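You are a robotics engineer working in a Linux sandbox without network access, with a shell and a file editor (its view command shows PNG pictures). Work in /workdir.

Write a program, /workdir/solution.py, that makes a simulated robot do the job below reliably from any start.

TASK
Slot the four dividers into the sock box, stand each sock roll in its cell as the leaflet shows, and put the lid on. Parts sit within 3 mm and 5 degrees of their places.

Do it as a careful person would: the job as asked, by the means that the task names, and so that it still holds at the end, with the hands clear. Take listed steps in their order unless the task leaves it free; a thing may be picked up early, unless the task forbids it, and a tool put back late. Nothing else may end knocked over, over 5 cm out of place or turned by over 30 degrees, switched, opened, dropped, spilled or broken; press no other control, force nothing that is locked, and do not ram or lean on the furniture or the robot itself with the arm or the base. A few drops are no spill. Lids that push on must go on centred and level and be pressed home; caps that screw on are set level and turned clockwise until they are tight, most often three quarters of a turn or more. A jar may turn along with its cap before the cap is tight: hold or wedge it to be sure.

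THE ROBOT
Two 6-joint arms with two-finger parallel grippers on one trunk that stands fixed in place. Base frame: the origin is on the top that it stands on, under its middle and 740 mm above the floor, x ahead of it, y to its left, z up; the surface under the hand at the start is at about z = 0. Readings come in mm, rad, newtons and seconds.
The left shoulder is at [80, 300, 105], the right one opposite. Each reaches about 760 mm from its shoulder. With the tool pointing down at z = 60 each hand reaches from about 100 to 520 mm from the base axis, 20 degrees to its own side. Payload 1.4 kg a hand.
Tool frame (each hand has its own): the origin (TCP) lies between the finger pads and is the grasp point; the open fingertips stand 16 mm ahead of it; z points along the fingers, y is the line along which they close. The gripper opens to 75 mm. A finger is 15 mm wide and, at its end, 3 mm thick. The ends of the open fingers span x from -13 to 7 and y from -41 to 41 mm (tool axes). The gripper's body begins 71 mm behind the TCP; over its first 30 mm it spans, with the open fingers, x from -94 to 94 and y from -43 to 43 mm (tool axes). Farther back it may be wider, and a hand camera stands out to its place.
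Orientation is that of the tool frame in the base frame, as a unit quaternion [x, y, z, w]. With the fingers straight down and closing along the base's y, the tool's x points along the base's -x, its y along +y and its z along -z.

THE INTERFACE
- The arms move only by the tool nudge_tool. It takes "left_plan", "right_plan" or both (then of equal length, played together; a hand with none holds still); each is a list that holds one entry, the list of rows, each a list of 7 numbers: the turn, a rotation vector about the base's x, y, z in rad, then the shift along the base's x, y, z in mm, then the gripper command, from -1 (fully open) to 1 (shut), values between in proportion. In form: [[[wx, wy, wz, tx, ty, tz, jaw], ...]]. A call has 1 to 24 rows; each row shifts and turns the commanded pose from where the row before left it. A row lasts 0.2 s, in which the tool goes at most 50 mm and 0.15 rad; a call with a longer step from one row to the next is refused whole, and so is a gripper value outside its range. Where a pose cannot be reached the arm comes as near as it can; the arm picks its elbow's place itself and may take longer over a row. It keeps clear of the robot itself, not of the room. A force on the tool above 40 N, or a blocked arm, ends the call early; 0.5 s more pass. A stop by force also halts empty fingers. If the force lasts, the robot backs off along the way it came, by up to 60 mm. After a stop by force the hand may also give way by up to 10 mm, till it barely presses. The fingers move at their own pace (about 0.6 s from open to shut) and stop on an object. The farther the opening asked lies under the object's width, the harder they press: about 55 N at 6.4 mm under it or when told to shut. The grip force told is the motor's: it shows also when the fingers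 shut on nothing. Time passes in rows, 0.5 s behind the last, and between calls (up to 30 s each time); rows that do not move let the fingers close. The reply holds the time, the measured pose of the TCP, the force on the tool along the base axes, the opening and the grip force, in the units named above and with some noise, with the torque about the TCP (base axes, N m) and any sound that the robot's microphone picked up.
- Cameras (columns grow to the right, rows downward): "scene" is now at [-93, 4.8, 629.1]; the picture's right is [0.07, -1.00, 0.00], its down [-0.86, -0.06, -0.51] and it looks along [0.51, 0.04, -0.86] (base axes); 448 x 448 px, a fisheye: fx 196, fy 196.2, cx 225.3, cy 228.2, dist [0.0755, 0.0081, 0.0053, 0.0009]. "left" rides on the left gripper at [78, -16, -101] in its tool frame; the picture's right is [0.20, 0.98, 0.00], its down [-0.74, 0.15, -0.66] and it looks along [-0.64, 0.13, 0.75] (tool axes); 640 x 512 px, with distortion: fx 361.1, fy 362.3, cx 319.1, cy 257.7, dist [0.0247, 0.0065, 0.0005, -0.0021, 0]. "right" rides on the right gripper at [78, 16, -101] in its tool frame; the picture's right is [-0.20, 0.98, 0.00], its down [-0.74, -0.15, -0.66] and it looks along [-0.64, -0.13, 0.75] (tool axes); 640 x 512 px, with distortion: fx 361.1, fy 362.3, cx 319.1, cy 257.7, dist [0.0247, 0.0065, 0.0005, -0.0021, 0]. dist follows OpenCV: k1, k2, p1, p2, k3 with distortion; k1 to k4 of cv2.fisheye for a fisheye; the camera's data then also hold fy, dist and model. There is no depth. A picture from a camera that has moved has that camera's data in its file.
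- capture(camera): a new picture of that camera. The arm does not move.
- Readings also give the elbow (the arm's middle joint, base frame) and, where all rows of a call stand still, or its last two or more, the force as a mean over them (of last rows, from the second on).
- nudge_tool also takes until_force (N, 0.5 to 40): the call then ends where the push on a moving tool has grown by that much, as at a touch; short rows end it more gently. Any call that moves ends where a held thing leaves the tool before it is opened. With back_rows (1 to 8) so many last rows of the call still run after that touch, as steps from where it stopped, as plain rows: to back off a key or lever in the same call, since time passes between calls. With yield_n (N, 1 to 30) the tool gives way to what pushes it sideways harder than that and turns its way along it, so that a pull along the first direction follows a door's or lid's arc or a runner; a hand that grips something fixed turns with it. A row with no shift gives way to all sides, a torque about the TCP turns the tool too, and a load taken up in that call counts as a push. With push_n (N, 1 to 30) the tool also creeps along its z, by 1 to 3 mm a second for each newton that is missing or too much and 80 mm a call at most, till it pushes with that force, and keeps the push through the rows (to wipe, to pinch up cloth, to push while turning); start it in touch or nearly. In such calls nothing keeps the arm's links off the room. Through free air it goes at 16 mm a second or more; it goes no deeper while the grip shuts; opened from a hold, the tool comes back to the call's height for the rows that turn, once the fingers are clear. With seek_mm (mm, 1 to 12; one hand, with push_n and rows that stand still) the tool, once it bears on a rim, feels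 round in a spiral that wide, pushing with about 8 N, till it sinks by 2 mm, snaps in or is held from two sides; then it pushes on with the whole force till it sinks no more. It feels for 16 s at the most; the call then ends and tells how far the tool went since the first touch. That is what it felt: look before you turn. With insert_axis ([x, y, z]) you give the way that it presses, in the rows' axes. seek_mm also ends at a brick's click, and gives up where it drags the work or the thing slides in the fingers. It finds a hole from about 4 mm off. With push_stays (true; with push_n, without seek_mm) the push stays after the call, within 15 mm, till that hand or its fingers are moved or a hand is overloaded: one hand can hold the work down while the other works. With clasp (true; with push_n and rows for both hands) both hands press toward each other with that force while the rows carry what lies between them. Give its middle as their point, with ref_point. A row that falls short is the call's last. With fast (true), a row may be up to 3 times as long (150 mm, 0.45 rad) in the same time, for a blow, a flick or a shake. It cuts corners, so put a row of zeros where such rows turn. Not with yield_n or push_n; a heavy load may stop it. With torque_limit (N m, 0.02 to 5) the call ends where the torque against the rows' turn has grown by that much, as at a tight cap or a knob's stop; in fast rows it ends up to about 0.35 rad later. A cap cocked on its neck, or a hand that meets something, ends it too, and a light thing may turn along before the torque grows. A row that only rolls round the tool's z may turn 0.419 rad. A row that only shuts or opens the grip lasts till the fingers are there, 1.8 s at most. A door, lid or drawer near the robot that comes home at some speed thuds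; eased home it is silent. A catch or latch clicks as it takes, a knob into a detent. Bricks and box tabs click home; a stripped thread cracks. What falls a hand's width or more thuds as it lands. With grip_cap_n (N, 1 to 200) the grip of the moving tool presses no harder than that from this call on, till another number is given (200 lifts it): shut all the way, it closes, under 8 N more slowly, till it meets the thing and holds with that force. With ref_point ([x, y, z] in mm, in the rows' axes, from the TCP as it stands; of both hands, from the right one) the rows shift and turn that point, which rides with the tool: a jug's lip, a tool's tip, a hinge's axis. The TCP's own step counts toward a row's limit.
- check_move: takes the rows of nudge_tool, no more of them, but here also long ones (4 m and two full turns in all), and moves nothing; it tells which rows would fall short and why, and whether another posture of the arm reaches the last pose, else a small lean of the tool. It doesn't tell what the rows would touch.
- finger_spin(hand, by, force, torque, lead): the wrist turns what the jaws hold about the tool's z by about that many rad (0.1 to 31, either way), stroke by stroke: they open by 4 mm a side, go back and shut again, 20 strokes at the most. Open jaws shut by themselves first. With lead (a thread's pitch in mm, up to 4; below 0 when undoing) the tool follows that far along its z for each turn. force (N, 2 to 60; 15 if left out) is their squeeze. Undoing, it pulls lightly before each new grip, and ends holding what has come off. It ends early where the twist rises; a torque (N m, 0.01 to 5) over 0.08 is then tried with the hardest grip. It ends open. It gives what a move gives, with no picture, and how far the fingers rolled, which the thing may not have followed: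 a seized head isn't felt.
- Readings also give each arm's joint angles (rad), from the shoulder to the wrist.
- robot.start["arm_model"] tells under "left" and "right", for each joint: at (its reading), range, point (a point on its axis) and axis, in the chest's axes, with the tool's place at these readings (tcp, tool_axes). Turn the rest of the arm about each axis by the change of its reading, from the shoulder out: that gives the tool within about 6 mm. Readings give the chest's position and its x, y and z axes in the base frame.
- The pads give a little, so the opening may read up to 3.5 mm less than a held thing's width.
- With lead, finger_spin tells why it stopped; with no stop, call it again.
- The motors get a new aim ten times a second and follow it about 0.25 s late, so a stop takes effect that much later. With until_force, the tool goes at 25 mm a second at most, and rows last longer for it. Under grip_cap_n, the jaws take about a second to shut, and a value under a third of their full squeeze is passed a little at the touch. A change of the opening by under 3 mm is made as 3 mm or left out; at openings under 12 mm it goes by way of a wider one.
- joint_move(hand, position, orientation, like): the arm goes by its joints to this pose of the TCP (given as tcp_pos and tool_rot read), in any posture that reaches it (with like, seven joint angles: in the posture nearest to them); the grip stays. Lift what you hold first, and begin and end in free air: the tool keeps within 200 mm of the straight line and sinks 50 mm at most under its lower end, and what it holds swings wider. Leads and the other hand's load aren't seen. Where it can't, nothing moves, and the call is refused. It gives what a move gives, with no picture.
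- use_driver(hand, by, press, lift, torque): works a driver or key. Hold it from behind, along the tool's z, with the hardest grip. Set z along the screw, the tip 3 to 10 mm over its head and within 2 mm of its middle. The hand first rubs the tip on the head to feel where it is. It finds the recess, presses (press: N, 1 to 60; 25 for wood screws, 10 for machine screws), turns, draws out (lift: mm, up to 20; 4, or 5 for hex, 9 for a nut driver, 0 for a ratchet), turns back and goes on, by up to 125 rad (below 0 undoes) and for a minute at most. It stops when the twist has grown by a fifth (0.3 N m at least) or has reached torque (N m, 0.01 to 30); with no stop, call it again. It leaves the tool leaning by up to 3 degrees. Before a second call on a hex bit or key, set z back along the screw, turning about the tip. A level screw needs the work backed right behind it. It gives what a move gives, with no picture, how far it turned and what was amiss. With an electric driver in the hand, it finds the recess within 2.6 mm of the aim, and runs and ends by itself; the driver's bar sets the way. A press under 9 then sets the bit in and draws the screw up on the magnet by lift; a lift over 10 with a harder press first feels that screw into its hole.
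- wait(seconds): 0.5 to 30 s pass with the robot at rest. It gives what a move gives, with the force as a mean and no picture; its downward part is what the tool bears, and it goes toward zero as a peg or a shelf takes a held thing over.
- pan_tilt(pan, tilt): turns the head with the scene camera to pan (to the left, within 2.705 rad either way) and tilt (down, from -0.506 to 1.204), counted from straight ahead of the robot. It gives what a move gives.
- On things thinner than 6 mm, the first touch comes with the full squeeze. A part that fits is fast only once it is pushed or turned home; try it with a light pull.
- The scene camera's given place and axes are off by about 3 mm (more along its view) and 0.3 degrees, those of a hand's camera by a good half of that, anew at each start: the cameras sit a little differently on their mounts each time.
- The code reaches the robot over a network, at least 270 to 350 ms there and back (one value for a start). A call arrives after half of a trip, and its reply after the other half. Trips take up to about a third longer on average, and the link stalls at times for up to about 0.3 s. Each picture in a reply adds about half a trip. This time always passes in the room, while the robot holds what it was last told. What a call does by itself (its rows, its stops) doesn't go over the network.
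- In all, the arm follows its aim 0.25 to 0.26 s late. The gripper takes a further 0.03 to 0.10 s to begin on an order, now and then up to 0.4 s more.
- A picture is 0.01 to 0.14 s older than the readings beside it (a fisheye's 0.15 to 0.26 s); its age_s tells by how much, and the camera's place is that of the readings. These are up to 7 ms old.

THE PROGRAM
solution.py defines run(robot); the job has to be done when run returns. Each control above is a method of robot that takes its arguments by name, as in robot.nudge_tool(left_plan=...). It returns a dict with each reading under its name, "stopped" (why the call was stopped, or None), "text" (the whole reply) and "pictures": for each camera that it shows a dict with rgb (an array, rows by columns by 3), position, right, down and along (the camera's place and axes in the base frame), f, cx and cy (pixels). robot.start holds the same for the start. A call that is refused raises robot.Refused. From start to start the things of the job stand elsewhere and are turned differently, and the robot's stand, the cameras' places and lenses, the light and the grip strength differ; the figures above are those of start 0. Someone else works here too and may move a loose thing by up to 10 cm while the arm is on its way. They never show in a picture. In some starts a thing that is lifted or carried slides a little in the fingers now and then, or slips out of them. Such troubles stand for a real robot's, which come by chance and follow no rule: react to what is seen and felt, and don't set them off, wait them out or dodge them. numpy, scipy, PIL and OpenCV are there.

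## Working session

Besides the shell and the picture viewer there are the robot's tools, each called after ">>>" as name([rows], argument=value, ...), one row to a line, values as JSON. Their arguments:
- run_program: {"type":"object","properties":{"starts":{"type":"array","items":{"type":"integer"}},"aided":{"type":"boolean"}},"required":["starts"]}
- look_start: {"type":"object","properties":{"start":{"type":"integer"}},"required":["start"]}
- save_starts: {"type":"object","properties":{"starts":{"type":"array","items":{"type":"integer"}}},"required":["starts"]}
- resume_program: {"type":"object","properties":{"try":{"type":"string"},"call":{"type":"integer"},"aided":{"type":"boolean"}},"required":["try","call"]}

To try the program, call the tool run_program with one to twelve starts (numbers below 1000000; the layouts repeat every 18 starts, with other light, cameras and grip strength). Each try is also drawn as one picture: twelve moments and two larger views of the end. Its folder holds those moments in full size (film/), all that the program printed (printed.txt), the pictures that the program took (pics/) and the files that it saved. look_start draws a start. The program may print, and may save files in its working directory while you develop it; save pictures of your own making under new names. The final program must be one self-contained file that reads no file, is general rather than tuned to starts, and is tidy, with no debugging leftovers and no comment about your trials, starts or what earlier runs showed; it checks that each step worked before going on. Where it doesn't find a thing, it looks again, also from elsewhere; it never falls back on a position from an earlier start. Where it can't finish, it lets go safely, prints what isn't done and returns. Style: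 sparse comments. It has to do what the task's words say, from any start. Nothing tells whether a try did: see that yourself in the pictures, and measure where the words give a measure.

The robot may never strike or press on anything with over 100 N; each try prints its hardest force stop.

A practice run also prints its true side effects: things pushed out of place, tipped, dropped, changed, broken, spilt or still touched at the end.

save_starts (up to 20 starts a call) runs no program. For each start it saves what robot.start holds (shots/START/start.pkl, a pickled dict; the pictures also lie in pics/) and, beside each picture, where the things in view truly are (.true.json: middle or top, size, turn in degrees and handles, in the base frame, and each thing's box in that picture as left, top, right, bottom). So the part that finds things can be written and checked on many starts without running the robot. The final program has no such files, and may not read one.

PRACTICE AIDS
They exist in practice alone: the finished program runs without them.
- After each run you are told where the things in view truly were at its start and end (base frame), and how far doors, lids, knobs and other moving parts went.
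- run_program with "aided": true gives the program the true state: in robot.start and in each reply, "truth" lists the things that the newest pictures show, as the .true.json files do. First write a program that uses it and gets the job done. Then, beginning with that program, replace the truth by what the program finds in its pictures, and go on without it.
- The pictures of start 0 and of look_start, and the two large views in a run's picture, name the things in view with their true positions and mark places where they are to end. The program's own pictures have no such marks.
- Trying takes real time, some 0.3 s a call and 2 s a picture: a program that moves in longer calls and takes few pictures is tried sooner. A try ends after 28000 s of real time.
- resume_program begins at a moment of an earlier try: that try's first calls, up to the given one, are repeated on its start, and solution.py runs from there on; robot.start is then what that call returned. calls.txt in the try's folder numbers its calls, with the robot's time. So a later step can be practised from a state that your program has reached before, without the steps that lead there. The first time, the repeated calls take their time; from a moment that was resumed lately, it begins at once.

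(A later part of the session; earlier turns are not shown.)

>>> run_program(starts=[185,186,187,188,189,190], aided=true)

```text
start 185: the program ran to its end; ended at 1855 s after 891 calls; force stops 0; side effects: none; picture: runs/054_start185/film.png
truly, at the start (base frame, mm): long divider middle [132.0, 479.0, 24.0], turned -103.0 degrees; short divider middle [194.0, 490.0, 32.0], turned -90.0 degrees; long divider middle [373.0, 509.0, 24.0], turned -86.0 degrees; short divider middle [228.0, 490.0, 32.0], turned -90.0 degrees; black sock roll middle [490.0, 12.0, 32.0], turned 55.0 degrees; grey sock roll middle [324.0, -44.0, 32.0], turned 80.0 degrees; white sock roll middle [512.0, 174.0, 32.0], turned 68.0 degrees; blue sock roll middle [146.0, -34.0, 32.0], turned -108.0 degrees; green sock roll middle [383.0, -206.0, 32.0], turned -154.0 degrees; teal sock roll middle [331.0, -125.0, 32.0], turned 62.0 degrees; red sock roll middle [484.0, -106.0, 32.0], turned 32.0 degrees; yellow sock roll middle [59.0, 156.0, 32.0], turned -88.0 degrees; pink sock roll middle [463.0, -284.0, 32.0], turned 171.0 degrees; sock box lid middle [556.0, 549.0, 18.0], turned 10.0 degrees; sock box middle [325.0, 180.0, 40.0], turned -90.0 degrees; leaflet middle [674.0, 120.0, 133.0], turned -90.0 degrees
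truly, at the end (base frame, mm): long divider middle [288.0, 181.0, 30.0], turned 90.0 degrees; short divider middle [325.0, 137.0, 30.0], turned -180.0 degrees; long divider middle [362.0, 181.0, 30.0], turned 90.0 degrees; short divider middle [325.0, 224.0, 30.0], turned 0.0 degrees; black sock roll middle [400.0, 267.0, 38.0], turned 130.0 degrees; grey sock roll middle [400.0, 181.0, 38.0], turned 141.0 degrees; white sock roll middle [399.0, 91.0, 38.0], turned 68.0 degrees; blue sock roll middle [325.0, 268.0, 38.0], turned -78.0 degrees; green sock roll middle [325.0, 180.0, 38.0], turned -20.0 degrees; teal sock roll middle [326.0, 92.0, 38.0], turned 77.0 degrees; red sock roll middle [251.0, 268.0, 38.0], turned 166.0 degrees; yellow sock roll middle [251.0, 181.0, 38.0], turned -42.0 degrees; pink sock roll middle [250.0, 93.0, 38.0], turned -10.0 degrees; sock box lid middle [325.0, 180.0, 92.0], turned -90.0 degrees
Setback: forced drop
Setback: forced drop
Setback: the box is not where it was
Setback: forced drop
Setback: forced drop
checked 14 calls 891

start 186: the program ran to its end; ended at 1195 s after 553 calls; force stops 0; side effects: none; picture: runs/054_start186/film.png
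truly, at the start (base frame, mm): long divider middle [169.0, 593.0, 24.0], turned -90.0 degrees; short divider middle [194.0, 590.0, 32.0], turned -90.0 degrees; long divider middle [351.0, 567.0, 24.0], turned -95.0 degrees; short divider middle [228.0, 590.0, 32.0], turned -90.0 degrees; black sock roll middle [94.0, -31.0, 32.0], turned 74.0 degrees; grey sock roll middle [463.0, 20.0, 32.0], turned -165.0 degrees; white sock roll middle [477.0, -101.0, 32.0], turned -155.0 degrees; blue sock roll middle [160.0, 319.0, 32.0], turned 46.0 degrees; green sock roll middle [516.0, -214.0, 32.0], turned 62.0 degrees; teal sock roll middle [120.0, 193.0, 32.0], turned -118.0 degrees; red sock roll middle [343.0, -145.0, 32.0], turned -45.0 degrees; yellow sock roll middle [240.0, -54.0, 32.0], turned 172.0 degrees; pink sock roll middle [497.0, 97.0, 32.0], turned -160.0 degrees; sock box lid middle [592.0, 621.0, 18.0], turned -176.0 degrees; sock box middle [325.0, 280.0, 40.0], turned -90.0 degrees; leaflet middle [647.0, 192.0, 133.0], turned -88.0 degrees
truly, at the end (base frame, mm): long divider middle [282.0, 281.0, 30.0], turned 103.0 degrees; short divider middle [328.0, 246.0, 30.0], turned -167.0 degrees; long divider middle [354.0, 298.0, 30.0], turned 103.0 degrees; short divider middle [308.0, 332.0, 30.0], turned -166.0 degrees; black sock roll middle [369.0, 390.0, 38.0], turned -78.0 degrees; grey sock roll middle [392.0, 307.0, 38.0], turned -121.0 degrees; white sock roll middle [410.0, 220.0, 38.0], turned -127.0 degrees; blue sock roll middle [160.0, 319.0, 32.0], turned 46.0 degrees; green sock roll middle [516.0, -214.0, 32.0], turned 62.0 degrees; teal sock roll middle [120.0, 193.0, 32.0], turned -118.0 degrees; red sock roll middle [343.0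, -145.0, 32.0], turned -45.0 degrees; yellow sock roll middle [240.0, -54.0, 32.0], turned 172.0 degrees; pink sock roll middle [497.0, 97.0, 32.0], turned -160.0 degrees; sock box lid middle [592.0, 621.0, 18.0], turned -176.0 degrees
Setback: forced drop
Setback: forced drop
Setback: left arm stopped: stopped in row 10 (left hand): the held thing left the tool; the commanded pose is now the measured one
Setback: the box is not where it was
Setback: forced drop
Setback: no grasp on the blue roll
Setback: no grasp on the blue roll
Setback: no grasp on the blue roll
Setback: no grasp on the blue roll
Setback: no grasp on the blue roll
Setback: no grasp on the blue roll
Setback: no grasp on the blue roll
Setback: no grasp on the blue roll
GIVEN UP 7
checked 7 calls 553

start 187: the program ran to its end; ended at 1777 s after 868 calls; force stops 0; side effects: none; picture: runs/054_start187/film.png
truly, at the start (base frame, mm): long divider middle [262.0, 590.0, 32.0], turned -90.0 degrees; short divider middle [194.0, 590.0, 32.0], turned -90.0 degrees; long divider middle [309.0, 568.0, 32.0], turned -90.0 degrees; short divider middle [228.0, 590.0, 32.0], turned -90.0 degrees; black sock roll middle [413.0, 71.0, 32.0], turned 122.0 degrees; grey sock roll middle [378.0, -121.0, 32.0], turned -1.0 degrees; white sock roll middle [265.0, 67.0, 32.0], turned 8.0 degrees; blue sock roll middle [106.0, -84.0, 32.0], turned -15.0 degrees; green sock roll middle [272.0, -56.0, 32.0], turned 121.0 degrees; teal sock roll middle [119.0, 194.0, 32.0], turned -18.0 degrees; red sock roll middle [479.0, -24.0, 32.0], turned -8.0 degrees; yellow sock roll middle [86.0, 106.0, 32.0], turned 29.0 degrees; pink sock roll middle [491.0, 173.0, 32.0], turned 84.0 degrees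; sock box lid middle [522.0, 713.0, 18.0], turned 158.0 degrees; sock box middle [325.0, 280.0, 40.0], turned -90.0 degrees; leaflet middle [674.0, 220.0, 133.0], turned -90.0 degrees
truly, at the end (base frame, mm): long divider middle [362.0, 281.0, 30.0], turned -90.0 degrees; short divider middle [326.0, 236.0, 30.0], turned 180.0 degrees; long divider middle [288.0, 280.0, 30.0], turned 90.0 degrees; short divider middle [326.0, 325.0, 30.0], turned 0.0 degrees; black sock roll middle [400.0, 368.0, 38.0], turned -174.0 degrees; grey sock roll middle [400.0, 279.0, 38.0], turned 59.0 degrees; white sock roll middle [398.0, 191.0, 38.0], turned 24.0 degrees; blue sock roll middle [325.0, 368.0, 38.0], turned 120.0 degrees; green sock roll middle [326.0, 281.0, 38.0], turned -179.0 degrees; teal sock roll middle [324.0, 192.0, 38.0], turned 42.0 degrees; red sock roll middle [252.0, 368.0, 38.0], turned 37.0 degrees; yellow sock roll middle [251.0, 280.0, 38.0], turned 104.0 degrees; pink sock roll middle [252.0, 191.0, 38.0], turned 84.0 degrees; sock box lid middle [325.0, 280.0, 92.0], turned 90.0 degrees
Setback: forced drop
Setback: forced drop
Setback: the short divider has fallen and is not seen
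Setback: the black roll is not where it was
Setback: forced drop
Setback: forced drop
Setback: the box lid has fallen and is not seen
checked 14 calls 868

start 188: the program ran to its end; ended at 802 s after 295 calls; force stops 0; side effects: none; picture: runs/054_start188/film.png
truly, at the start (base frame, mm): long divider middle [338.0, 477.0, 24.0], turned -84.0 degrees; short divider middle [194.0, 490.0, 32.0], turned -90.0 degrees; long divider middle [296.0, 490.0, 32.0], turned -90.0 degrees; short divider middle [228.0, 490.0, 32.0], turned -90.0 degrees; black sock roll middle [336.0, -89.0, 32.0], turned 112.0 degrees; grey sock roll middle [95.0, -78.0, 32.0], turned 36.0 degrees; white sock roll middle [442.0, -179.0, 32.0], turned -41.0 degrees; blue sock roll middle [357.0, -320.0, 32.0], turned -75.0 degrees; green sock roll middle [345.0, -240.0, 32.0], turned 34.0 degrees; teal sock roll middle [515.0, 141.0, 32.0], turned 160.0 degrees; red sock roll middle [515.0, -17.0, 32.0], turned -106.0 degrees; yellow sock roll middle [306.0, -9.0, 32.0], turned -104.0 degrees; pink sock roll middle [143.0, 84.0, 32.0], turned 154.0 degrees; sock box lid middle [550.0, 552.0, 18.0], turned 140.0 degrees; sock box middle [325.0, 180.0, 40.0], turned -90.0 degrees; leaflet middle [675.0, 129.0, 133.0], turned -91.0 degrees
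truly, at the end (base frame, mm): long divider middle [397.0, 193.0, 46.0], turned 86.0 degrees; short divider middle [194.0, 490.0, 32.0], turned -90.0 degrees; long divider middle [362.0, 180.0, 30.0], turned 90.0 degrees; short divider middle [228.0, 490.0, 32.0], turned -90.0 degrees; black sock roll middle [336.0, -89.0, 32.0], turned 112.0 degrees; grey sock roll middle [95.0, -78.0, 32.0], turned 36.0 degrees; white sock roll middle [442.0, -179.0, 32.0], turned -41.0 degrees; blue sock roll middle [357.0, -320.0, 32.0], turned -75.0 degrees; green sock roll middle [345.0, -240.0, 32.0], turned 34.0 degrees; teal sock roll middle [515.0, 141.0, 32.0], turned 160.0 degrees; red sock roll middle [515.0, -17.0, 32.0], turned -106.0 degrees; yellow sock roll middle [306.0, -9.0, 32.0], turned -104.0 degrees; pink sock roll middle [143.0, 84.0, 32.0], turned 154.0 degrees; sock box lid middle [550.0, 552.0, 18.0], turned 140.0 degrees
Setback: forced drop
Setback: the long divider has fallen and is not seen
Setback: the long divider is not in the fingers
Setback: the long divider is not in the fingers
Setback: the long divider is not in the fingers
Setback: the long divider is not in the fingers
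Setback: the long divider is not in the fingers
Setback: the long divider is not in the fingers
GIVEN UP 1
checked 1 calls 295

start 189: the program ran to its end; ended at 1277 s after 589 calls; force stops 6, the hardest at 48 N; side effects: none; picture: runs/054_start189/film.png
truly, at the start (base frame, mm): long divider middle [157.0, 593.0, 24.0], turned -84.0 degrees; short divider middle [194.0, 590.0, 32.0], turned -90.0 degrees; long divider middle [296.0, 589.0, 32.0], turned -90.0 degrees; short divider middle [228.0, 590.0, 32.0], turned -90.0 degrees; black sock roll middle [338.0, -117.0, 32.0], turned 106.0 degrees; grey sock roll middle [256.0, -130.0, 32.0], turned -34.0 degrees; white sock roll middle [483.0, -50.0, 32.0], turned -110.0 degrees; blue sock roll middle [191.0, -43.0, 32.0], turned 16.0 degrees; green sock roll middle [391.0, -8.0, 32.0], turned -48.0 degrees; teal sock roll middle [347.0, 85.0, 32.0], turned 108.0 degrees; red sock roll middle [167.0, 89.0, 32.0], turned -54.0 degrees; yellow sock roll middle [370.0, -226.0, 32.0], turned 24.0 degrees; pink sock roll middle [504.0, 179.0, 32.0], turned -148.0 degrees; sock box lid middle [459.0, 595.0, 18.0], turned -83.0 degrees; sock box middle [325.0, 280.0, 40.0], turned -90.0 degrees; leaflet middle [675.0, 159.0, 133.0], turned -88.0 degrees
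truly, at the end (base frame, mm): long divider middle [288.0, 281.0, 30.0], turned -90.0 degrees; short divider middle [325.0, 236.0, 30.0], turned 180.0 degrees; long divider middle [362.0, 280.0, 30.0], turned -90.0 degrees; short divider middle [222.0, 584.0, 48.0], turned -90.0 degrees; black sock roll middle [338.0, -117.0, 32.0], turned 106.0 degrees; grey sock roll middle [256.0, -130.0, 32.0], turned -34.0 degrees; white sock roll middle [483.0, -50.0, 32.0], turned -110.0 degrees; blue sock roll middle [191.0, -43.0, 32.0], turned 16.0 degrees; green sock roll middle [391.0, -8.0, 32.0], turned -48.0 degrees; teal sock roll middle [347.0, 85.0, 32.0], turned 108.0 degrees; red sock roll middle [167.0, 89.0, 32.0], turned -54.0 degrees; yellow sock roll middle [370.0, -226.0, 32.0], turned 24.0 degrees; pink sock roll middle [504.0, 179.0, 32.0], turned -148.0 degrees; sock box lid middle [459.0, 595.0, 18.0], turned -83.0 degrees
Setback: forced drop
Setback: forced drop
Setback: the short divider does not lie as it seemed
Setback: left arm stopped: stopped in row 6 (left hand): the force on the tool passed its limit at 43 N (the readings are from after the stop); the commanded pose is now the measured one
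Setback: left arm stopped: stopped in row 10 (left hand): the force on the tool passed its limit at 40 N (the readings are from after the stop); the commanded pose is now the measured one
Setback: left arm stopped: stopped in row 10 (left hand): the force on the tool passed its limit at 41 N (the readings are from after the stop); the commanded pose is now the measured one
Setback: left arm stopped: stopped in row 10 (left hand): the force on the tool passed its limit at 46 N (the readings are from after the stop); the commanded pose is now the measured one
Setback: left arm stopped: stopped in row 8 (left hand): the force on the tool passed its limit at 46 N (the readings are from after the stop); the commanded pose is now the measured one
Setback: left arm stopped: stopped in row 10 (left hand): the force on the tool passed its limit at 48 N (the readings are from after the stop); the commanded pose is now the measured one
GIVEN UP 3
checked 3 calls 589

start 190: the program ran to its end; ended at 3048 s after 1255 calls; force stops 3, the hardest at 52 N; side effects: none; picture: runs/054_start190/film.png
truly, at the start (base frame, mm): long divider middle [330.0, 601.0, 24.0], turned -84.0 degrees; short divider middle [194.0, 590.0, 32.0], turned -90.0 degrees; long divider middle [296.0, 590.0, 32.0], turned -90.0 degrees; short divider middle [228.0, 590.0, 32.0], turned -90.0 degrees; black sock roll middle [172.0, 91.0, 32.0], turned 50.0 degrees; grey sock roll middle [272.0, -90.0, 32.0], turned 95.0 degrees; white sock roll middle [435.0, -2.0, 32.0], turned 104.0 degrees; blue sock roll middle [200.0, -3.0, 32.0], turned -44.0 degrees; green sock roll middle [348.0, -252.0, 32.0], turned 132.0 degrees; teal sock roll middle [332.0, 36.0, 32.0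], turned 160.0 degrees; red sock roll middle [497.0, 181.0, 32.0], turned -23.0 degrees; yellow sock roll middle [474.0, -131.0, 32.0], turned -42.0 degrees; pink sock roll middle [63.0, -155.0, 32.0], turned 103.0 degrees; sock box lid middle [536.0, 694.0, 18.0], turned 162.0 degrees; sock box middle [325.0, 280.0, 40.0], turned -90.0 degrees; leaflet middle [675.0, 229.0, 133.0], turned -88.0 degrees
truly, at the end (base frame, mm): long divider middle [425.0, 336.0, 30.0], turned -77.0 degrees; short divider middle [471.0, 302.0, 30.0], turned -167.0 degrees; long divider middle [497.0, 352.0, 30.0], turned 103.0 degrees; short divider middle [451.0, 387.0, 30.0], turned -167.0 degrees; black sock roll middle [61.0, 131.0, 24.0], turned 68.0 degrees; grey sock roll middle [258.0, -111.0, 32.0], turned 63.0 degrees; white sock roll middle [435.0, -2.0, 32.0], turned 104.0 degrees; blue sock roll middle [184.0, -28.0, 32.0], turned -27.0 degrees; green sock roll middle [348.0, -252.0, 32.0], turned 132.0 degrees; teal sock roll middle [307.0, -81.0, 24.0], turned 176.0 degrees; red sock roll middle [512.0, 185.0, 32.0], turned -51.0 degrees; yellow sock roll middle [474.0, -131.0, 32.0], turned -42.0 degrees; pink sock roll middle [63.0, -155.0, 32.0], turned 103.0 degrees; sock box lid middle [536.0, 694.0, 18.0], turned 162.0 degrees
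Setback: forced drop
Setback: forced drop
Setback: the box is not where it was
Setback: left arm stopped: stopped in row 6 (left hand): the force on the tool passed its limit at 52 N (the readings are from after the stop); the commanded pose is now the measured one
Setback: left arm stopped: stopped in row 8 (left hand): the force on the tool passed its limit at 49 N (the readings are from after the stop); the commanded pose is now the measured one
Setback: left arm stopped: stopped in row 4 (left hand): the force on the tool passed its limit at 42 N (the readings are from after the stop); the commanded pose is now the measured one
Setback: the box is not where it was
Setback: the black roll was not found
Setback: the black roll was not found
Setback: the black roll is not where it was
Setback: the black roll was not found
Setback: the black roll was not found
Setback: the black roll was not found
Setback: the black roll was not found
Setback: the black roll was not found
GIVEN UP 4
checked 4 calls 1255
```

```bash
cd /workdir; for s in 185 186 188 189 190; do echo "== $s"; grep -h "DROP\|TRACE\|TROUBLE\|CHECK .*divider" runs/054_start$s/log.txt | cut -c1-260 | head -24; done
```

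```text
== 185
CHECK 71 long divider True [-0.   0.   0.6] [ 0. -0.  0.]
DROP 90 long divider take:1311/relay:1418/carry:1391 w 3.4 step 2 [146.9 557.1  -2.9]
TROUBLE 90 Trouble('forced drop') attempt:1778/assemble:1734/take:1311/relay:1418/carry:1391/sink:389/glide:382/follow:370
CHECK 190 long divider True [-0.   0.   0.7] [ 0. -0. -0.]
CHECK 231 short divider True [-0.   0.  -1.5] [-0.   0.4  0. ]
DROP 253 short divider slot:1474 w 0.0 step 1 [329.9 229.1  85.6]
TROUBLE 253 Trouble('forced drop') attempt:1778/assemble:1747/slot:1474/sink:389/glide:382/follow:370
TRACE 266 short divider from [329.9 229.1   0. ] -15 to [329.9 252.4  61. ] yaw -18.5 tilt 92.0 true [([325.0, 137.0, 30.0], -180.0, 0), ([325.0, 245.0, 60.0], 162.0, 88)] cpu 8.1
TROUBLE 359 Trouble('the box is not where it was') attempt:1778/assemble:1749/g:1925/slotted:1489/view:1240/look:1196
CHECK 374 short divider True [-0.   0.  -0.1] [-0.   0.3 -0. ]
DROP 472 white roll carry:1391 w 46.6 step 2 [402.2  99.2   7.1]
TROUBLE 472 Trouble('forced drop') attempt:1778/assemble:1747/carry:1391/sink:389/glide:382/follow:370
DROP 832 box lid cover:1651 w 0.0 step 3 [328.7 186.1 111.9]
TROUBLE 832 Trouble('forced drop') attempt:1778/assemble:1747/cover:1651/travel:1125/travel:449/follow:370
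TRACE 843 box lid from [328.6 186.1   0. ] 180 to [328.4 194.1  98.8] yaw -178.2 tilt 0.1 true [([325.0, 188.0, 98.0], -88.0, 0)] cpu 8.9
== 186
CHECK 75 long divider True [-0.   0.   0.5] [ 0.   0.1 -0. ]
DROP 98 long divider slot:1477 w 0.0 step 2 [295.2 277.   70. ]
TROUBLE 98 Trouble('forced drop') attempt:1778/assemble:1747/slot:1477/glide:382/follow:370
TRACE 111 long divider from [295.5 277.1   0. ] -82 to [292.4 274.5  30.5] yaw -76.3 tilt 5.4 true [([288.0, 280.0, 30.0], 104.0, 0), ([362.0, 280.0, 30.0], 90.0, 0)] cpu 8.1
CHECK 167 long divider True [0.  0.  1.1] [ 0.  -0.2  0. ]
CHECK 209 short divider True [ 0.   0.  -0.1] [-0.  0. -0.]
DROP 233 short divider slot:1474 w 0.0 step 0 [331.3 321.9  73.8]
TROUBLE 233 Trouble('forced drop') attempt:1778/assemble:1747/slot:1474/sink:389/glide:382/follow:370
TRACE 246 short divider from [331.3 321.9   0. ] 15 to [328.8 327.4  75. ] yaw 14.5 tilt 11.9 true [([325.0, 236.0, 30.0], 180.0, 0), ([323.0, 330.0, 77.0], -166.0, 8)] cpu 7.5
TROUBLE 259 Trouble('left arm stopped: stopped in row 10 (left hand): the held thing left the tool; the commanded pose is now the measured one') attempt:1778/assemble:1747/slot:1463/lift:1362/glide:382/follow:370/send:347
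CHECK 269 short divider False [ 0.   0.1 18. ] [-0. -7.  0.]
CHECK 271 short divider False [ 0.   0.1 18.7] [-0.  -6.3  0. ]
TROUBLE 297 Trouble('the box is not where it was') attempt:1778/assemble:1747/slot:1469/in_hand:1372/look:1196
CHECK 376 short divider True [-0.   0.  -1.2] [-0.   0.5  0. ]
DROP 459 white roll carry:1390 w 46.7 step 0 [416.  220.4  11. ]
TROUBLE 459 Trouble('forced drop') attempt:1778/assemble:1747/carry:1390/follow:370
TROUBLE 523 Trouble('no grasp on the blue roll') attempt:1778/assemble:1734/take:1321
TROUBLE 527 Trouble('no grasp on the blue roll') attempt:1778/assemble:1734/take:1321
TROUBLE 531 Trouble('no grasp on the blue roll') attempt:1778/assemble:1734/take:1321
TROUBLE 535 Trouble('no grasp on the blue roll') attempt:1778/assemble:1734/take:1321
TROUBLE 539 Trouble('no grasp on the blue roll') attempt:1778/assemble:1734/take:1321
TROUBLE 543 Trouble('no grasp on the blue roll') attempt:1778/assemble:1734/take:1321
TROUBLE 547 Trouble('no grasp on the blue roll') attempt:1778/assemble:1734/take:1321
TROUBLE 551 Trouble('no grasp on the blue roll') attempt:1778/assemble:1734/take:1321
== 188
CHECK 70 long divider True [-0.  -0.   0.4] [ 0.  -0.1  0. ]
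DROP 92 long divider slot:1474 w 0.0 step 1 [294.1 187.2  74.3]
TROUBLE 92 Trouble('forced drop') attempt:1778/assemble:1747/slot:1474/sink:389/glide:382/follow:370
TRACE 105 long divider from [294.1 187.2   0. ] -105 to [294.1 187.2  24. ] yaw -104.5 tilt 0.0 true [([289.0, 181.0, 30.0], 75.0, 0), ([362.0, 180.0, 30.0], 90.0, 0)] cpu 8.0
TROUBLE 105 Trouble('the long divider has fallen and is not seen') attempt:1778/assemble:1740/trace:1707
TRACE 118 long divider from [294.1 187.2   0. ] -105 to [286.6 139.9  36. ] yaw -106.4 tilt 24.5 true [([289.0, 181.0, 30.0], 75.0, 0), ([362.0, 180.0, 30.0], 90.0, 0)] cpu 7.5
TROUBLE 160 Trouble('the long divider is not in the fingers') attempt:1778/assemble:1744/stand_up:1553/hand_over:1538/close:1340
TROUBLE 177 Trouble('the long divider is not in the fingers') attempt:1778/assemble:1744/stand_up:1553/hand_over:1538/close:1340
TROUBLE 197 Trouble('the long divider is not in the fingers') attempt:1778/assemble:1744/stand_up:1553/hand_over:1538/close:1340
TROUBLE 219 Trouble('the long divider is not in the fingers') attempt:1778/assemble:1744/stand_up:1553/hand_over:1538/close:1340
TROUBLE 236 Trouble('the long divider is not in the fingers') attempt:1778/assemble:1744/stand_up:1553/hand_over:1538/close:1340
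TROUBLE 254 Trouble('the long divider is not in the fingers') attempt:1778/assemble:1744/stand_up:1553/hand_over:1538/close:1340
== 189
CHECK 75 long divider True [-0.  -0.   0.5] [-0.   0.2  0. ]
DROP 89 long divider slot:1468 w 0.0 step 30 [309.7 244.5 159.1]
TROUBLE 89 Trouble('forced drop') attempt:1778/assemble:1747/slot:1468/travel:1125/travel:449/follow:370
TRACE 102 long divider from [309.9 244.6   0. ] 63 to [271.5 194.6  62.8] yaw 57.0 tilt 81.6 true [([266.0, 189.0, 63.0], -123.0, 79), ([362.0, 280.0, 30.0], -90.0, 0)] cpu 7.8
CHECK 207 long divider True [-0.  -0.   0.4] [-0.   0.1 -0. ]
CHECK 250 short divider True [-0.   0.  -0.9] [-0.  -0.1  0. ]
DROP 270 short divider slot:1474 w 0.0 step 0 [328.8 328.9  85.9]
TROUBLE 270 Trouble('forced drop') attempt:1778/assemble:1747/slot:1474/sink:389/glide:382/follow:370
TRACE 283 short divider from [328.8 328.9   0. ] -15 to [330.  338.2  59.9] yaw -3.8 tilt 53.3 true [([325.0, 236.0, 30.0], 180.0, 0), ([326.0, 334.0, 58.0], 176.0, 49)] cpu 7.4
TROUBLE 285 Trouble('the short divider does not lie as it seemed') attempt:1778/assemble:1744/stand_up:1551/take_lying:1501
TRACE 298 short divider from [329.1 319.   45.6] -4 to [327.1 333.5  63.6] yaw -2.4 tilt 57.3 true [([325.0, 236.0, 30.0], 180.0, 0), ([326.0, 334.0, 58.0], 176.0, 49)] cpu 7.7
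TROUBLE 543 Trouble('left arm stopped: stopped in row 6 (left hand): the force on the tool passed its limit at 43 N (the readings are from after the stop); the commanded pose is now the measured one') attempt:1778/assemble:1747/slot:1482/sink:389/glide:382/fol
TROUBLE 552 Trouble('left arm stopped: stopped in row 10 (left hand): the force on the tool passed its limit at 40 N (the readings are from after the stop); the commanded pose is now the measured one') attempt:1776/recover:1767/carry:1390/follow:370/send:347
TROUBLE 557 Trouble('left arm stopped: stopped in row 10 (left hand): the force on the tool passed its limit at 41 N (the readings are from after the stop); the commanded pose is now the measured one') attempt:1776/recover:1767/carry:1391/sink:389/glide:382/fo
TROUBLE 561 Trouble('left arm stopped: stopped in row 10 (left hand): the force on the tool passed its limit at 46 N (the readings are from after the stop); the commanded pose is now the measured one') attempt:1776/recover:1767/carry:1390/follow:370/send:347
TROUBLE 566 Trouble('left arm stopped: stopped in row 8 (left hand): the force on the tool passed its limit at 46 N (the readings are from after the stop); the commanded pose is now the measured one') attempt:1776/recover:1767/carry:1391/sink:389/glide:382/fol
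TROUBLE 570 Trouble('left arm stopped: stopped in row 10 (left hand): the force on the tool passed its limit at 48 N (the readings are from after the stop); the commanded pose is now the measured one') attempt:1776/recover:1767/carry:1390/follow:370/send:347
== 190
CHECK 71 long divider True [-0.   0.   0.9] [ 0.  0. -0.]
DROP 88 long divider slot:1468 w 0.0 step 30 [286.  197.2 147.8]
TROUBLE 88 Trouble('forced drop') attempt:1778/assemble:1747/slot:1468/travel:1125/travel:449/follow:370
TRACE 101 long divider from [286.  197.2   0. ] -126 to [196.1 112.   73.5] yaw -139.0 tilt 82.6 true [([187.0, 109.0, 74.0], 41.0, 86), ([362.0, 279.0, 30.0], 90.0, 0)] cpu 7.7
CHECK 201 long divider True [-0.   0.   0.7] [0. 0. 0.]
CHECK 243 short divider True [ 0.   0.  -0.3] [-0.  -0.4 -0. ]
DROP 267 short divider slot:1474 w 0.0 step 0 [332.2 330.1  79.5]
TROUBLE 267 Trouble('forced drop') attempt:1778/assemble:1747/slot:1474/sink:389/glide:382/follow:370
CHECK 276 short divider False [-0.   0.1 14.1] [-0. -2.  0.]
CHECK 278 short divider False [ 0.   0.1 12.3] [-0.  -2.4  0. ]
TROUBLE 302 Trouble('the box is not where it was') attempt:1778/assemble:1747/slot:1469/in_hand:1372/look:1196
TROUBLE 326 Trouble('left arm stopped: stopped in row 6 (left hand): the force on the tool passed its limit at 52 N (the readings are from after the stop); the commanded pose is now the measured one') attempt:1778/assemble:1747/slot:1480/glide:382/follow:370/s
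TRACE 358 short divider from [233.8 596.2  12.2] 90 to [233.4 593.4  40.5] yaw 90.3 tilt 11.8 true [([263.0, 99.0, 30.0], 161.0, 0), ([226.0, 585.0, 42.0], -90.0, 8)] cpu 6.9
TROUBLE 382 Trouble('left arm stopped: stopped in row 8 (left hand): the force on the tool passed its limit at 49 N (the readings are from after the stop); the commanded pose is now the measured one') attempt:1778/assemble:1747/slot:1483/sink:389/glide:382/fol
TROUBLE 400 Trouble('left arm stopped: stopped in row 4 (left hand): the force on the tool passed its limit at 42 N (the readings are from after the stop); the commanded pose is now the measured one') attempt:1776/recover:1767/carry:1392/settle:407/follow:370/
TRACE 439 short divider from [234.9 601.1  15. ] 90 to [233.1 590.9  26.7] yaw 90.2 tilt 3.3 true [([471.0, 302.0, 30.0], -167.0, 0), ([228.0, 584.0, 32.0], -90.0, 0)] cpu 7.9
TROUBLE 462 Trouble('the box is not where it was') attempt:1778/assemble:1747/slot:1469/in_hand:1372/look:1196
CHECK 536 short divider True [ 0.  -0.  -0.6] [ 0.  -0.1  0. ]
TROUBLE 619 Trouble('the black roll was not found') attempt:1778/assemble:1733
TROUBLE 712 Trouble('the black roll was not found') attempt:1778/assemble:1733
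TROUBLE 797 Trouble('the black roll is not where it was') attempt:1778/assemble:1734/take:1317/locate:1299
TROUBLE 889 Trouble('the black roll was not found') attempt:1778/assemble:1733
TROUBLE 980 Trouble('the black roll was not found') attempt:1778/assemble:1733
TROUBLE 1073 Trouble('the black roll was not found') attempt:1778/assemble:1733
```

View /workdir/runs/054_start190/film.png

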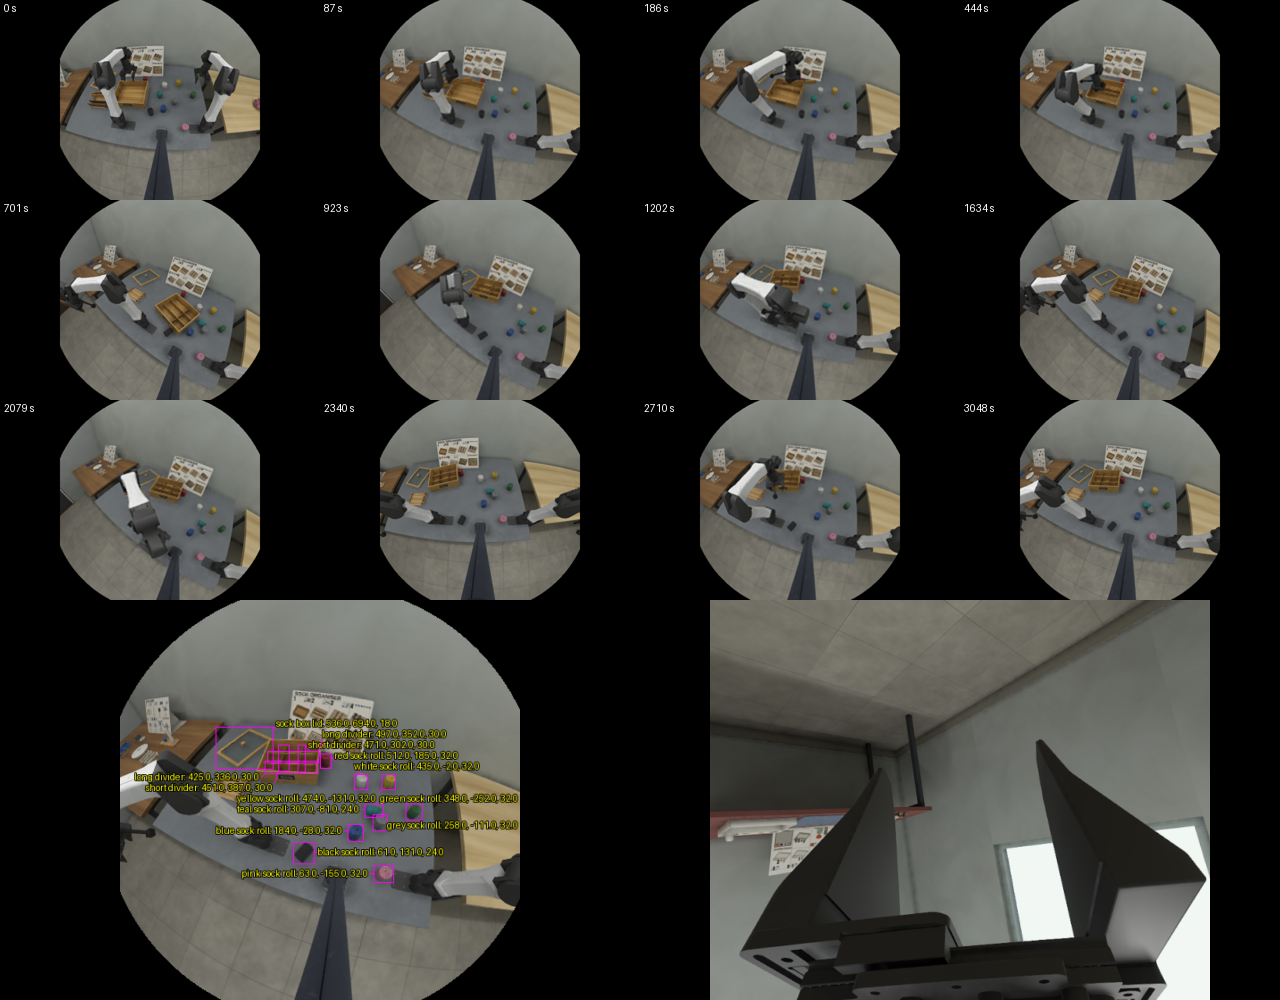

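```bash
cd /workdir && cat dev/t122.py; awk '/^DROP 267/,/^TROUBLE 326/' runs/054_start190/log.txt | cut -c1-190 | head -70
```

```text
import pickle,sys,glob,numpy as np
def recs(f):
    with open(f,'rb') as h:
        while True:
            try: yield pickle.load(h)
            except EOFError: return
a,b=int(sys.argv[2]),int(sys.argv[3])
for n,name,kw,r in recs(sys.argv[1]+'/rec.pkl'):
    if a<=n<=b:
        tr=[(t['name'][:5],t['centre'],t['yaw'],t['tilt']) for t in r.get('truth') or [] if any(k in t['name'] for k in sys.argv[4].split(','))] if name=='capture' else ''
        print(n,name,r.get('left_width'),r.get('right_width'),r.get('left_tcp_pos'),r.get('left_wrist_force'),tr)
DROP 267 short divider slot:1474 w 0.0 step 0 [332.2 330.1  79.5]
TROUBLE 267 Trouble('forced drop') attempt:1778/assemble:1747/slot:1474/sink:389/glide:382/follow:370
276 left  slotted:1489                   box ok hits 147 share 0.99 strain  0.9 moved [0.5 0.4 0.2] tcp [335.1 310.8 135.3] w 74.9 rolls 5
     fit slotted:1490: hits 133 share 0.95 strain 9.0 d [-0.  -2.   0.  -0.   0.1 14.1] sd [0.1 0.1 0.1 0.3 0.3 0.4]
CHECK 276 short divider False [-0.   0.1 14.1] [-0. -2.  0.]
278 left  slotted:1489                   box ok hits 163 share 1.00 strain  0.5 moved [-0.2  0.2 -0. ] tcp [331.5 304.7 158. ] w 74.9 rolls 5
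     fit slotted:1490: hits 128 share 0.91 strain 7.5 d [-0.  -2.4  0.   0.   0.1 12.3] sd [0.1 0.2 0.1 0.3 0.3 0.5]
CHECK 278 short divider False [ 0.   0.1 12.3] [-0.  -2.4  0. ]
     choose left short divider [331.5 330.4  18.3] cost 30 [-74.4   0.   38.8] (yaw -0 lean 7) (yaw -0 lean 5) t 0.1
     glide 282 retake:1723/grasp:1332 z 84.0 left [-0.  -0.2  0.1  0.8 -0.5  0. ] F [-1.  -0.5  1.5]
     settle retake:1723/grasp:1332 calls 0 from [-0.  -0.2  0.1  0.8 -0.5  0. ] to [-0.  -0.2  0.1  0.8 -0.5  0. ] F [-1.  -0.5  1.5]
     settle retake:1723/grasp:1332 calls 1 from [-0.1 -0.1  0.1  0.7  0.1 -0.5] to [ 0.   0.1  0.1 -0.1  0.5 -0.2] F [3.3 1.7 1.4]
     glide 287 slot:1463/lift:1361 z 61.9 left [-0.1 -0.3  0.1 -1.7  0.3  0.2] F [-5.6  0.7 -3.1]
     glide 288 slot:1463/lift:1361 z 66.9 left [-0.2 -0.6  0.1 -2.1  0.6 -0.9] F [-4.6  0.4 -8. ]
     glide 289 slot:1463/lift:1361 z 71.9 left [ 0.1 -0.8 -0.  -2.4  0.1 -2.1] F [-0.4 -1.4 -8.4]
     glide 290 slot:1463/lift:1361 z 76.9 left [-0.3 -0.8 -0.4 -2.9  1.  -1.4] F [  1.    0.2 -10. ]
     glide 291 slot:1463/lift:1361 z 81.9 left [-0.1 -1.1 -0.  -4.2 -0.2 -0.8] F [-1.3  0.1 -8.4]
     glide 292 slot:1463/lift:1361 z 86.9 left [-0.2 -1.4 -0.  -4.9  0.2 -0.4] F [-1.8 -0.4 -9.6]
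     glide 293 slot:1463/lift:1361 z 91.9 left [-0.2 -1.4 -0.  -5.3  0.4 -1.4] F [  0.4  -0.2 -10. ]
     glide 294 slot:1463/lift:1361 z 96.9 left [-0.2 -1.4 -0.1 -5.9  0.2 -1.2] F [-1.6 -0.8 -9.4]
     glide 295 slot:1463/lift:1361 z 101.9 left [-0.2 -1.6 -0.1 -6.   0.4 -1.4] F [-1.   1.  -9.6]
     glide 296 slot:1463/lift:1362 z 108.6 left [ 0.1 -2.2 -1.2 -8.5 -1.9 -0.7] F [-1.4  0.  -7.2]
     glide 297 slot:1463/lift:1363 z 122.4 left [ 0.4 -0.8  0.6 -3.4  0.3 -0.9] F [-4.2  0.7 -9.9]
300 left  slot:1466                      box -- hits   8 share 0.05 strain 10.7 moved [-0.2 -0.   0.1] tcp [178.9 142.  134.3] w 3.2 rolls 5
     fit slot:1466: hits 12 share 0.38 strain 1.2 d [ 0.1  0.7  0.  -2.6 -0.8 -2.1] sd [0.3 1.4 0.2 1.  0.5 2.8]
     fit slot:1466: hits 11 share 0.35 strain 2.4 d [ 0.1  2.5  0.1 -1.9 -3.9 -4.4] sd [0.5 3.  0.5 2.4 0.8 5.5]
     fit slot:1466: hits 14 share 0.30 strain 5.3 d [ 0.4 -8.  -0.   4.7  2.7  8.5] sd [0.4 0.4 0.4 0.6 0.7 4.4]
     fit slot:1466: hits 14 share 0.67 strain 1.8 d [ 0.5  3.5  0.1 -3.8 -0.6 -6.7] sd [0.5 2.6 0.5 2.6 1.  5.4]
     fit slot:1466: hits 10 share 0.18 strain 4.7 d [-0.2  0.9 -0.   4.9 -5.9 -0.9] sd [0.4 3.6 0.4 3.5 0.6 6.8]
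     fit slot:1466: hits 0 share 0.00 strain 0.0 d [0. 0. 0. 0. 0. 0.] sd [0.6 4.  0.5 6.6 3.1 7.2]
302 left  slot:1469                      box -- hits  14 share 0.09 strain  0.5 moved [-0. -0.  0.] tcp [247.  307.1 136.1] w 3.2 rolls 5
TROUBLE 302 Trouble('the box is not where it was') attempt:1778/assemble:1747/slot:1469/in_hand:1372/look:1196
311 left  calibrate:1249                 box ok hits 224 share 1.00 strain  0.0 moved [-0.7  0.  -0.1] tcp [226.4 178.4 192. ] w 3.2 rolls 5
313 left  calibrate:1249                 box ok hits 273 share 0.97 strain  0.9 moved [-1.2 -0.3 -0.3] tcp [188.7 109.8 162.8] w 3.2 rolls 5
315 left  calibrate:1249                 box ok hits 191 share 0.98 strain  1.9 moved [0.7 0.8 0.3] tcp [278.8 203.2 166.4] w 3.2 rolls 5
317 left  slot:1466                      box ok hits 135 share 0.86 strain  1.0 moved [-0.  -0.8 -0.2] tcp [235.6 329.6 136.3] w 3.2 rolls 5
     fit slot:1466: hits 16 share 0.67 strain 7.1 d [ 0.   0.2 -0.1 -1.8  3.7  1.3] sd [0.3 1.4 0.2 1.3 0.6 2.8]
     fit slot:1466: hits 16 share 0.73 strain 2.4 d [-0.1  1.6 -0.2 -3.4  3.2  1.3] sd [0.5 2.2 0.5 2.6 1.1 5. ]
     fit slot:1466: hits 21 share 0.84 strain 4.1 d [ 0.3  1.2 -0.1  8.1  3.   2. ] sd [0.5 2.1 0.5 2.3 0.9 5.4]
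     fit slot:1466: hits 17 share 0.89 strain 6.0 d [ 0.1  2.  -0.1 -8.8  6.1 -3.3] sd [0.5 2.3 0.5 2.8 1.1 5.2]
     fit slot:1466: hits 10 share 0.21 strain 2.0 d [-0.1  1.6 -0.2 -1.1  3.1  0.3] sd [0.4 3.4 0.4 6.5 0.8 7.2]
     fit slot:1466: hits 0 share 0.00 strain 0.0 d [0. 0. 0. 0. 0. 0.] sd [0.6 4.  0.5 6.6 3.1 7.9]
319 left  slot:1469                      box ok hits 208 share 0.92 strain  2.0 moved [0.4 1.  0.2] tcp [228.7 234.1 133.1] w 3.2 rolls 5
     fit slot:1469: hits 13 share 0.62 strain 0.7 d [ 0.  -0.1 -0.   1.9  0.5  1.2] sd [0.3 1.5 0.2 1.4 0.6 2.9]
     glide 320 slot:1474 z 126.2 left [-0.  -0.  -0.1  0.1  0.1 -0.2] F [-0.8  0.3  1.2]
     glide 321 slot:1474 z 121.2 left [-0.  -0.2  0.  -0.  -0.3  0.3] F [ 1.5 -1.5  3.2]
     glide 322 slot:1474 z 116.2 left [ 0.1 -0.   0.   0.  -0.3 -0.2] F [ 3.1 -0.9  2.2]
     glide 323 slot:1474 z 111.2 left [ 0.1  0.3 -0.2 -0.1  0.5 -0.1] F [ 2.9 -1.2  2.3]
     sink slot:1474 left 74.8 F [ 2.9 -1.2  2.3]
     glide 324 slot:1476 z 106.2 left [ 0.1  0.2 -0.1 -0.1 -0.2  0.3] F [-1.1 -0.8  1.6]
     glide 325 slot:1477 z 106.2 left [-0.1 -0.2 -0.3 -0.3  0.2 -0.6] F [ 0.2  1.6 -1.7]
TROUBLE 326 Trouble('left arm stopped: stopped in row 6 (left hand): the force on the tool passed its limit at 52 N (the readings are from after the stop); the commanded pose is now the meas
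```

```bash
cd /workdir && python3 dev/t122.py runs/054_start190 266 303 short | grep -v "^.*pan_tilt" | cut -c1-220 | awk 'NR<14 || /capture/ || NR>18' | head -40; echo; python3 dev/t122.py runs/054_start186 245 298 short | grep "capture" | cut -c1-220;  awk '/^TRACE 246/,/^TROUBLE 297/' runs/054_start186/log.txt | grep -v "^     fit" | cut -c1-150 | head -50
```

```text
266 nudge_tool 3.1 25.2 [253.9, 303.8, 120.4] [1.2, -1.1, 2.5] 
267 nudge_tool 0.0 25.2 [255.1, 303.2, 115.1] [0.8, 0.1, 0.0] 
268 wait 0.0 25.2 [255.1, 303.2, 115.1] [0.0, 0.4, 0.8] 
269 wait 0.0 25.2 [255.1, 303.2, 115.1] [0.6, 1.0, 0.8] 
270 nudge_tool 0.0 25.2 [-172.5, 655.2, 227.1] [4.0, -5.6, -4.9] 
271 nudge_tool 0.0 25.2 [-186.8, 651.4, 228.2] [1.3, 1.2, 0.5] 
273 capture None None None None [('short', [325.0, 236.0, 30.0], 179.0, 0), ('short', [325.0, 310.0, 54.0], -179.0, 17)]
274 nudge_tool 74.9 25.2 [335.8, 326.6, 135.7] [0.8, 1.9, -0.1] 
275 nudge_tool 74.9 25.2 [330.3, 305.0, 132.7] [5.0, 0.9, 1.9] 
276 capture None None None None [('short', [325.0, 236.0, 30.0], 179.0, 0), ('short', [325.0, 310.0, 54.0], -179.0, 17)]
277 nudge_tool 74.9 25.2 [327.2, 298.2, 155.9] [0.6, 0.2, -3.2] 
278 capture None None None None [('short', [325.0, 236.0, 30.0], 179.0, 0), ('short', [325.0, 310.0, 54.0], -179.0, 17)]
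279 nudge_tool 60.9 25.2 [224.6, 320.9, 112.8] [3.7, -0.1, 2.2] 
285 nudge_tool 25.9 25.2 [248.5, 321.0, 52.1] [1.4, -0.9, -0.5] 
286 nudge_tool 3.2 25.2 [248.2, 320.6, 52.1] [1.5, 0.1, 0.0] 
287 nudge_tool 3.2 25.2 [248.1, 320.3, 60.7] [-5.6, 0.7, -3.1] 
288 nudge_tool 3.2 25.2 [247.9, 320.0, 64.7] [-4.6, 0.4, -8.0] 
289 nudge_tool 3.2 25.2 [247.7, 320.5, 68.4] [-0.4, -1.4, -8.4] 
290 nudge_tool 3.2 25.2 [247.1, 319.6, 74.2] [1.0, 0.2, -10.0] 
291 nudge_tool 3.2 25.2 [245.9, 320.8, 79.7] [-1.3, 0.1, -8.4] 
292 nudge_tool 3.2 25.2 [245.3, 320.3, 85.2] [-1.8, -0.4, -9.6] 
293 nudge_tool 3.2 25.2 [244.9, 320.1, 89.2] [0.4, -0.2, -10.0] 
294 nudge_tool 3.2 25.2 [244.4, 320.3, 94.4] [-1.6, -0.8, -9.4] 
295 nudge_tool 3.2 25.2 [244.3, 320.2, 99.2] [-1.0, 1.0, -9.6] 
296 nudge_tool 3.2 25.2 [244.6, 301.4, 106.9] [-1.4, 0.0, -7.2] 
297 nudge_tool 3.2 25.2 [241.5, 300.3, 120.9] [-4.2, 0.7, -9.9] 
298 nudge_tool 3.2 25.2 [239.3, 301.1, 133.0] [-5.0, -0.7, -9.7] 
299 nudge_tool 3.2 25.2 [172.6, 143.4, 134.4] [0.0, 1.3, 1.8] 
300 capture None None None None [('short', [263.0, 99.0, 30.0], 161.0, 0), ('short', [232.0, 85.0, 125.0], 139.0, 7)]
301 nudge_tool 3.2 25.2 [241.0, 299.9, 134.5] [-2.3, -0.3, -1.7] 
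302 capture None None None None [('short', [263.0, 99.0, 30.0], 161.0, 0), ('short', [315.0, 323.0, 131.0], -164.0, 4)]
303 wait 3.2 25.2 [241.1, 299.9, 134.5] [-1.3, -1.8, -2.3] 

246 capture None None None None [('short', [325.0, 236.0, 30.0], 180.0, 0), ('short', [323.0, 330.0, 77.0], -166.0, 8)]
266 capture None None None None [('short', [325.0, 236.0, 30.0], 180.0, 0), ('short', [325.0, 325.0, 52.0], -178.0, 7)]
269 capture None None None None [('short', [325.0, 236.0, 30.0], 180.0, 0), ('short', [325.0, 325.0, 52.0], -178.0, 7)]
271 capture None None None None [('short', [325.0, 236.0, 30.0], 180.0, 0), ('short', [325.0, 325.0, 52.0], -178.0, 7)]
295 capture None None None None [('short', [328.0, 246.0, 30.0], -167.0, 0), ('short', [177.0, 536.0, 113.0], -106.0, 9)]
297 capture None None None None [('short', [328.0, 246.0, 30.0], -167.0, 0), ('short', [322.0, 323.0, 118.0], -165.0, 5)]
TRACE 246 short divider from [331.3 321.9   0. ] 15 to [328.8 327.4  75. ] yaw 14.5 tilt 11.9 true [([325.0, 236.0, 30.0], 180.0, 0), ([323.0, 330.0, 
     choose left short divider [331.  322.9  51.6] cost 28 [-74.4   0.   38.8] (yaw 14 lean 14) (yaw -0 lean 5) t 0.1
     glide 250 retake:1723/grasp:1332 z 116.2 left [ 0.  -0.1 -0.  -0.8 -0.1 -1.1] F [-1.3  2.2  2.3]
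     settle retake:1723/grasp:1332 calls 0 from [ 0.  -0.1 -0.  -0.8 -0.1 -1.1] to [ 0.  -0.1 -0.  -0.8 -0.1 -1.1] F [-1.3  2.2  2.3]
     settle retake:1723/grasp:1332 calls 3 from [-0.1 -0.1  0.1  1.3 -0.7 -0.6] to [-0.2  0.2 -0.1  0.  -0.  -0.3] F [2.1 1.1 1.6]
     glide 257 slot:1463/lift:1361 z 94.8 left [-0.4 -0.3  0.1 -0.6  0.3  0.9] F [-4.3  1.8 -4.3]
     glide 258 slot:1463/lift:1361 z 99.8 left [-0.1 -0.1 -0.1  0.   0.8  1.6] F [-1.2  1.1 -3.8]
TROUBLE 259 Trouble('left arm stopped: stopped in row 10 (left hand): the held thing left the tool; the commanded pose is now the measured one') attem
269 left  slotted:1489                   box ok hits 140 share 0.99 strain  0.5 moved [ 0.5  0.7 -0. ] tcp [335.3 316.7 139.8] w 74.9 rolls 4
CHECK 269 short divider False [ 0.   0.1 18. ] [-0. -7.  0.]
271 left  slotted:1489                   box ok hits 172 share 0.97 strain  0.4 moved [-0.1 -0.2 -0.2] tcp [324.1 282.2 181.6] w 74.9 rolls 4
CHECK 271 short divider False [ 0.   0.1 18.7] [-0.  -6.3  0. ]
     choose left short divider [330.6 321.8  24.7] cost 38 [-74.4   0.   38.8] (yaw -0 lean 11) (yaw -0 lean 5) t 0.1
     glide 275 retake:1723/grasp:1332 z 85.1 left [-0.1 -0.4 -0.2 -0.4  1.6  0.8] F [-0.5  0.1  2.2]
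     settle retake:1723/grasp:1332 calls 1 from [-0.1 -0.4 -0.2 -0.4  1.6  0.8] to [-0.  -0.2 -0.   0.   0.9  0.7] F [ 3.7 -0.2  2.9]
     settle retake:1723/grasp:1332 calls 4 from [-0.1 -0.2 -0.1 -1.3  0.9 -1.5] to [-0.2 -0.  -0.1 -0.2  0.4 -0.2] F [4.5 0.6 1.7]
     glide 284 slot:1463/lift:1361 z 68.2 left [-0.1 -0.3 -0.  -2.8 -0.2 -0.1] F [-5.8  0.4 -3.7]
     glide 285 slot:1463/lift:1361 z 73.2 left [-0.1 -0.6 -0.2 -2.4  0.1 -1.7] F [ 1.4  0.5 -6.5]
     glide 286 slot:1463/lift:1361 z 78.2 left [-0.1 -0.7 -0.2 -2.4  0.3 -0.8] F [-3.3 -0.3 -9.2]
     glide 287 slot:1463/lift:1361 z 83.2 left [ 0.  -0.8 -0.2 -3.2  0.4 -1.8] F [ 1.3  0.8 -8.4]
     glide 288 slot:1463/lift:1361 z 88.2 left [-0.2 -0.9  0.1 -4.   0.7 -1.4] F [ -2.4  -0.3 -10. ]
     glide 289 slot:1463/lift:1361 z 93.2 left [ 0.3 -1.2 -0.1 -4.8 -1.1 -1.1] F [-3.2 -1.1 -9.9]
     glide 290 slot:1463/lift:1361 z 98.2 left [ 0.2 -1.4 -0.1 -5.9  0.  -0.6] F [ -3.2   1.1 -10.4]
     glide 291 slot:1463/lift:1362 z 108.5 left [ 0.3 -2.  -1.3 -8.1 -2.2 -0.7] F [-2.   1.1 -7.9]
     glide 292 slot:1463/lift:1363 z 122.4 left [ 0.6 -0.6  1.  -2.5 -1.8 -0.4] F [-0.9  0.8 -7.1]
295 left  slot:1466                      box -- hits   1 share 0.04 strain  0.1 moved [0.1 0.1 0.2] tcp [162.  460.3 132.5] w 3.4 rolls 4
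297 left  slot:1469                      box -- hits  22 share 0.14 strain 10.5 moved [ 0. -0.  0.] tcp [253.1 299.9 130.3] w 3.4 rolls 4
TROUBLE 297 Trouble('the box is not where it was') attempt:1778/assemble:1747/slot:1469/in_hand:1372/look:1196
```

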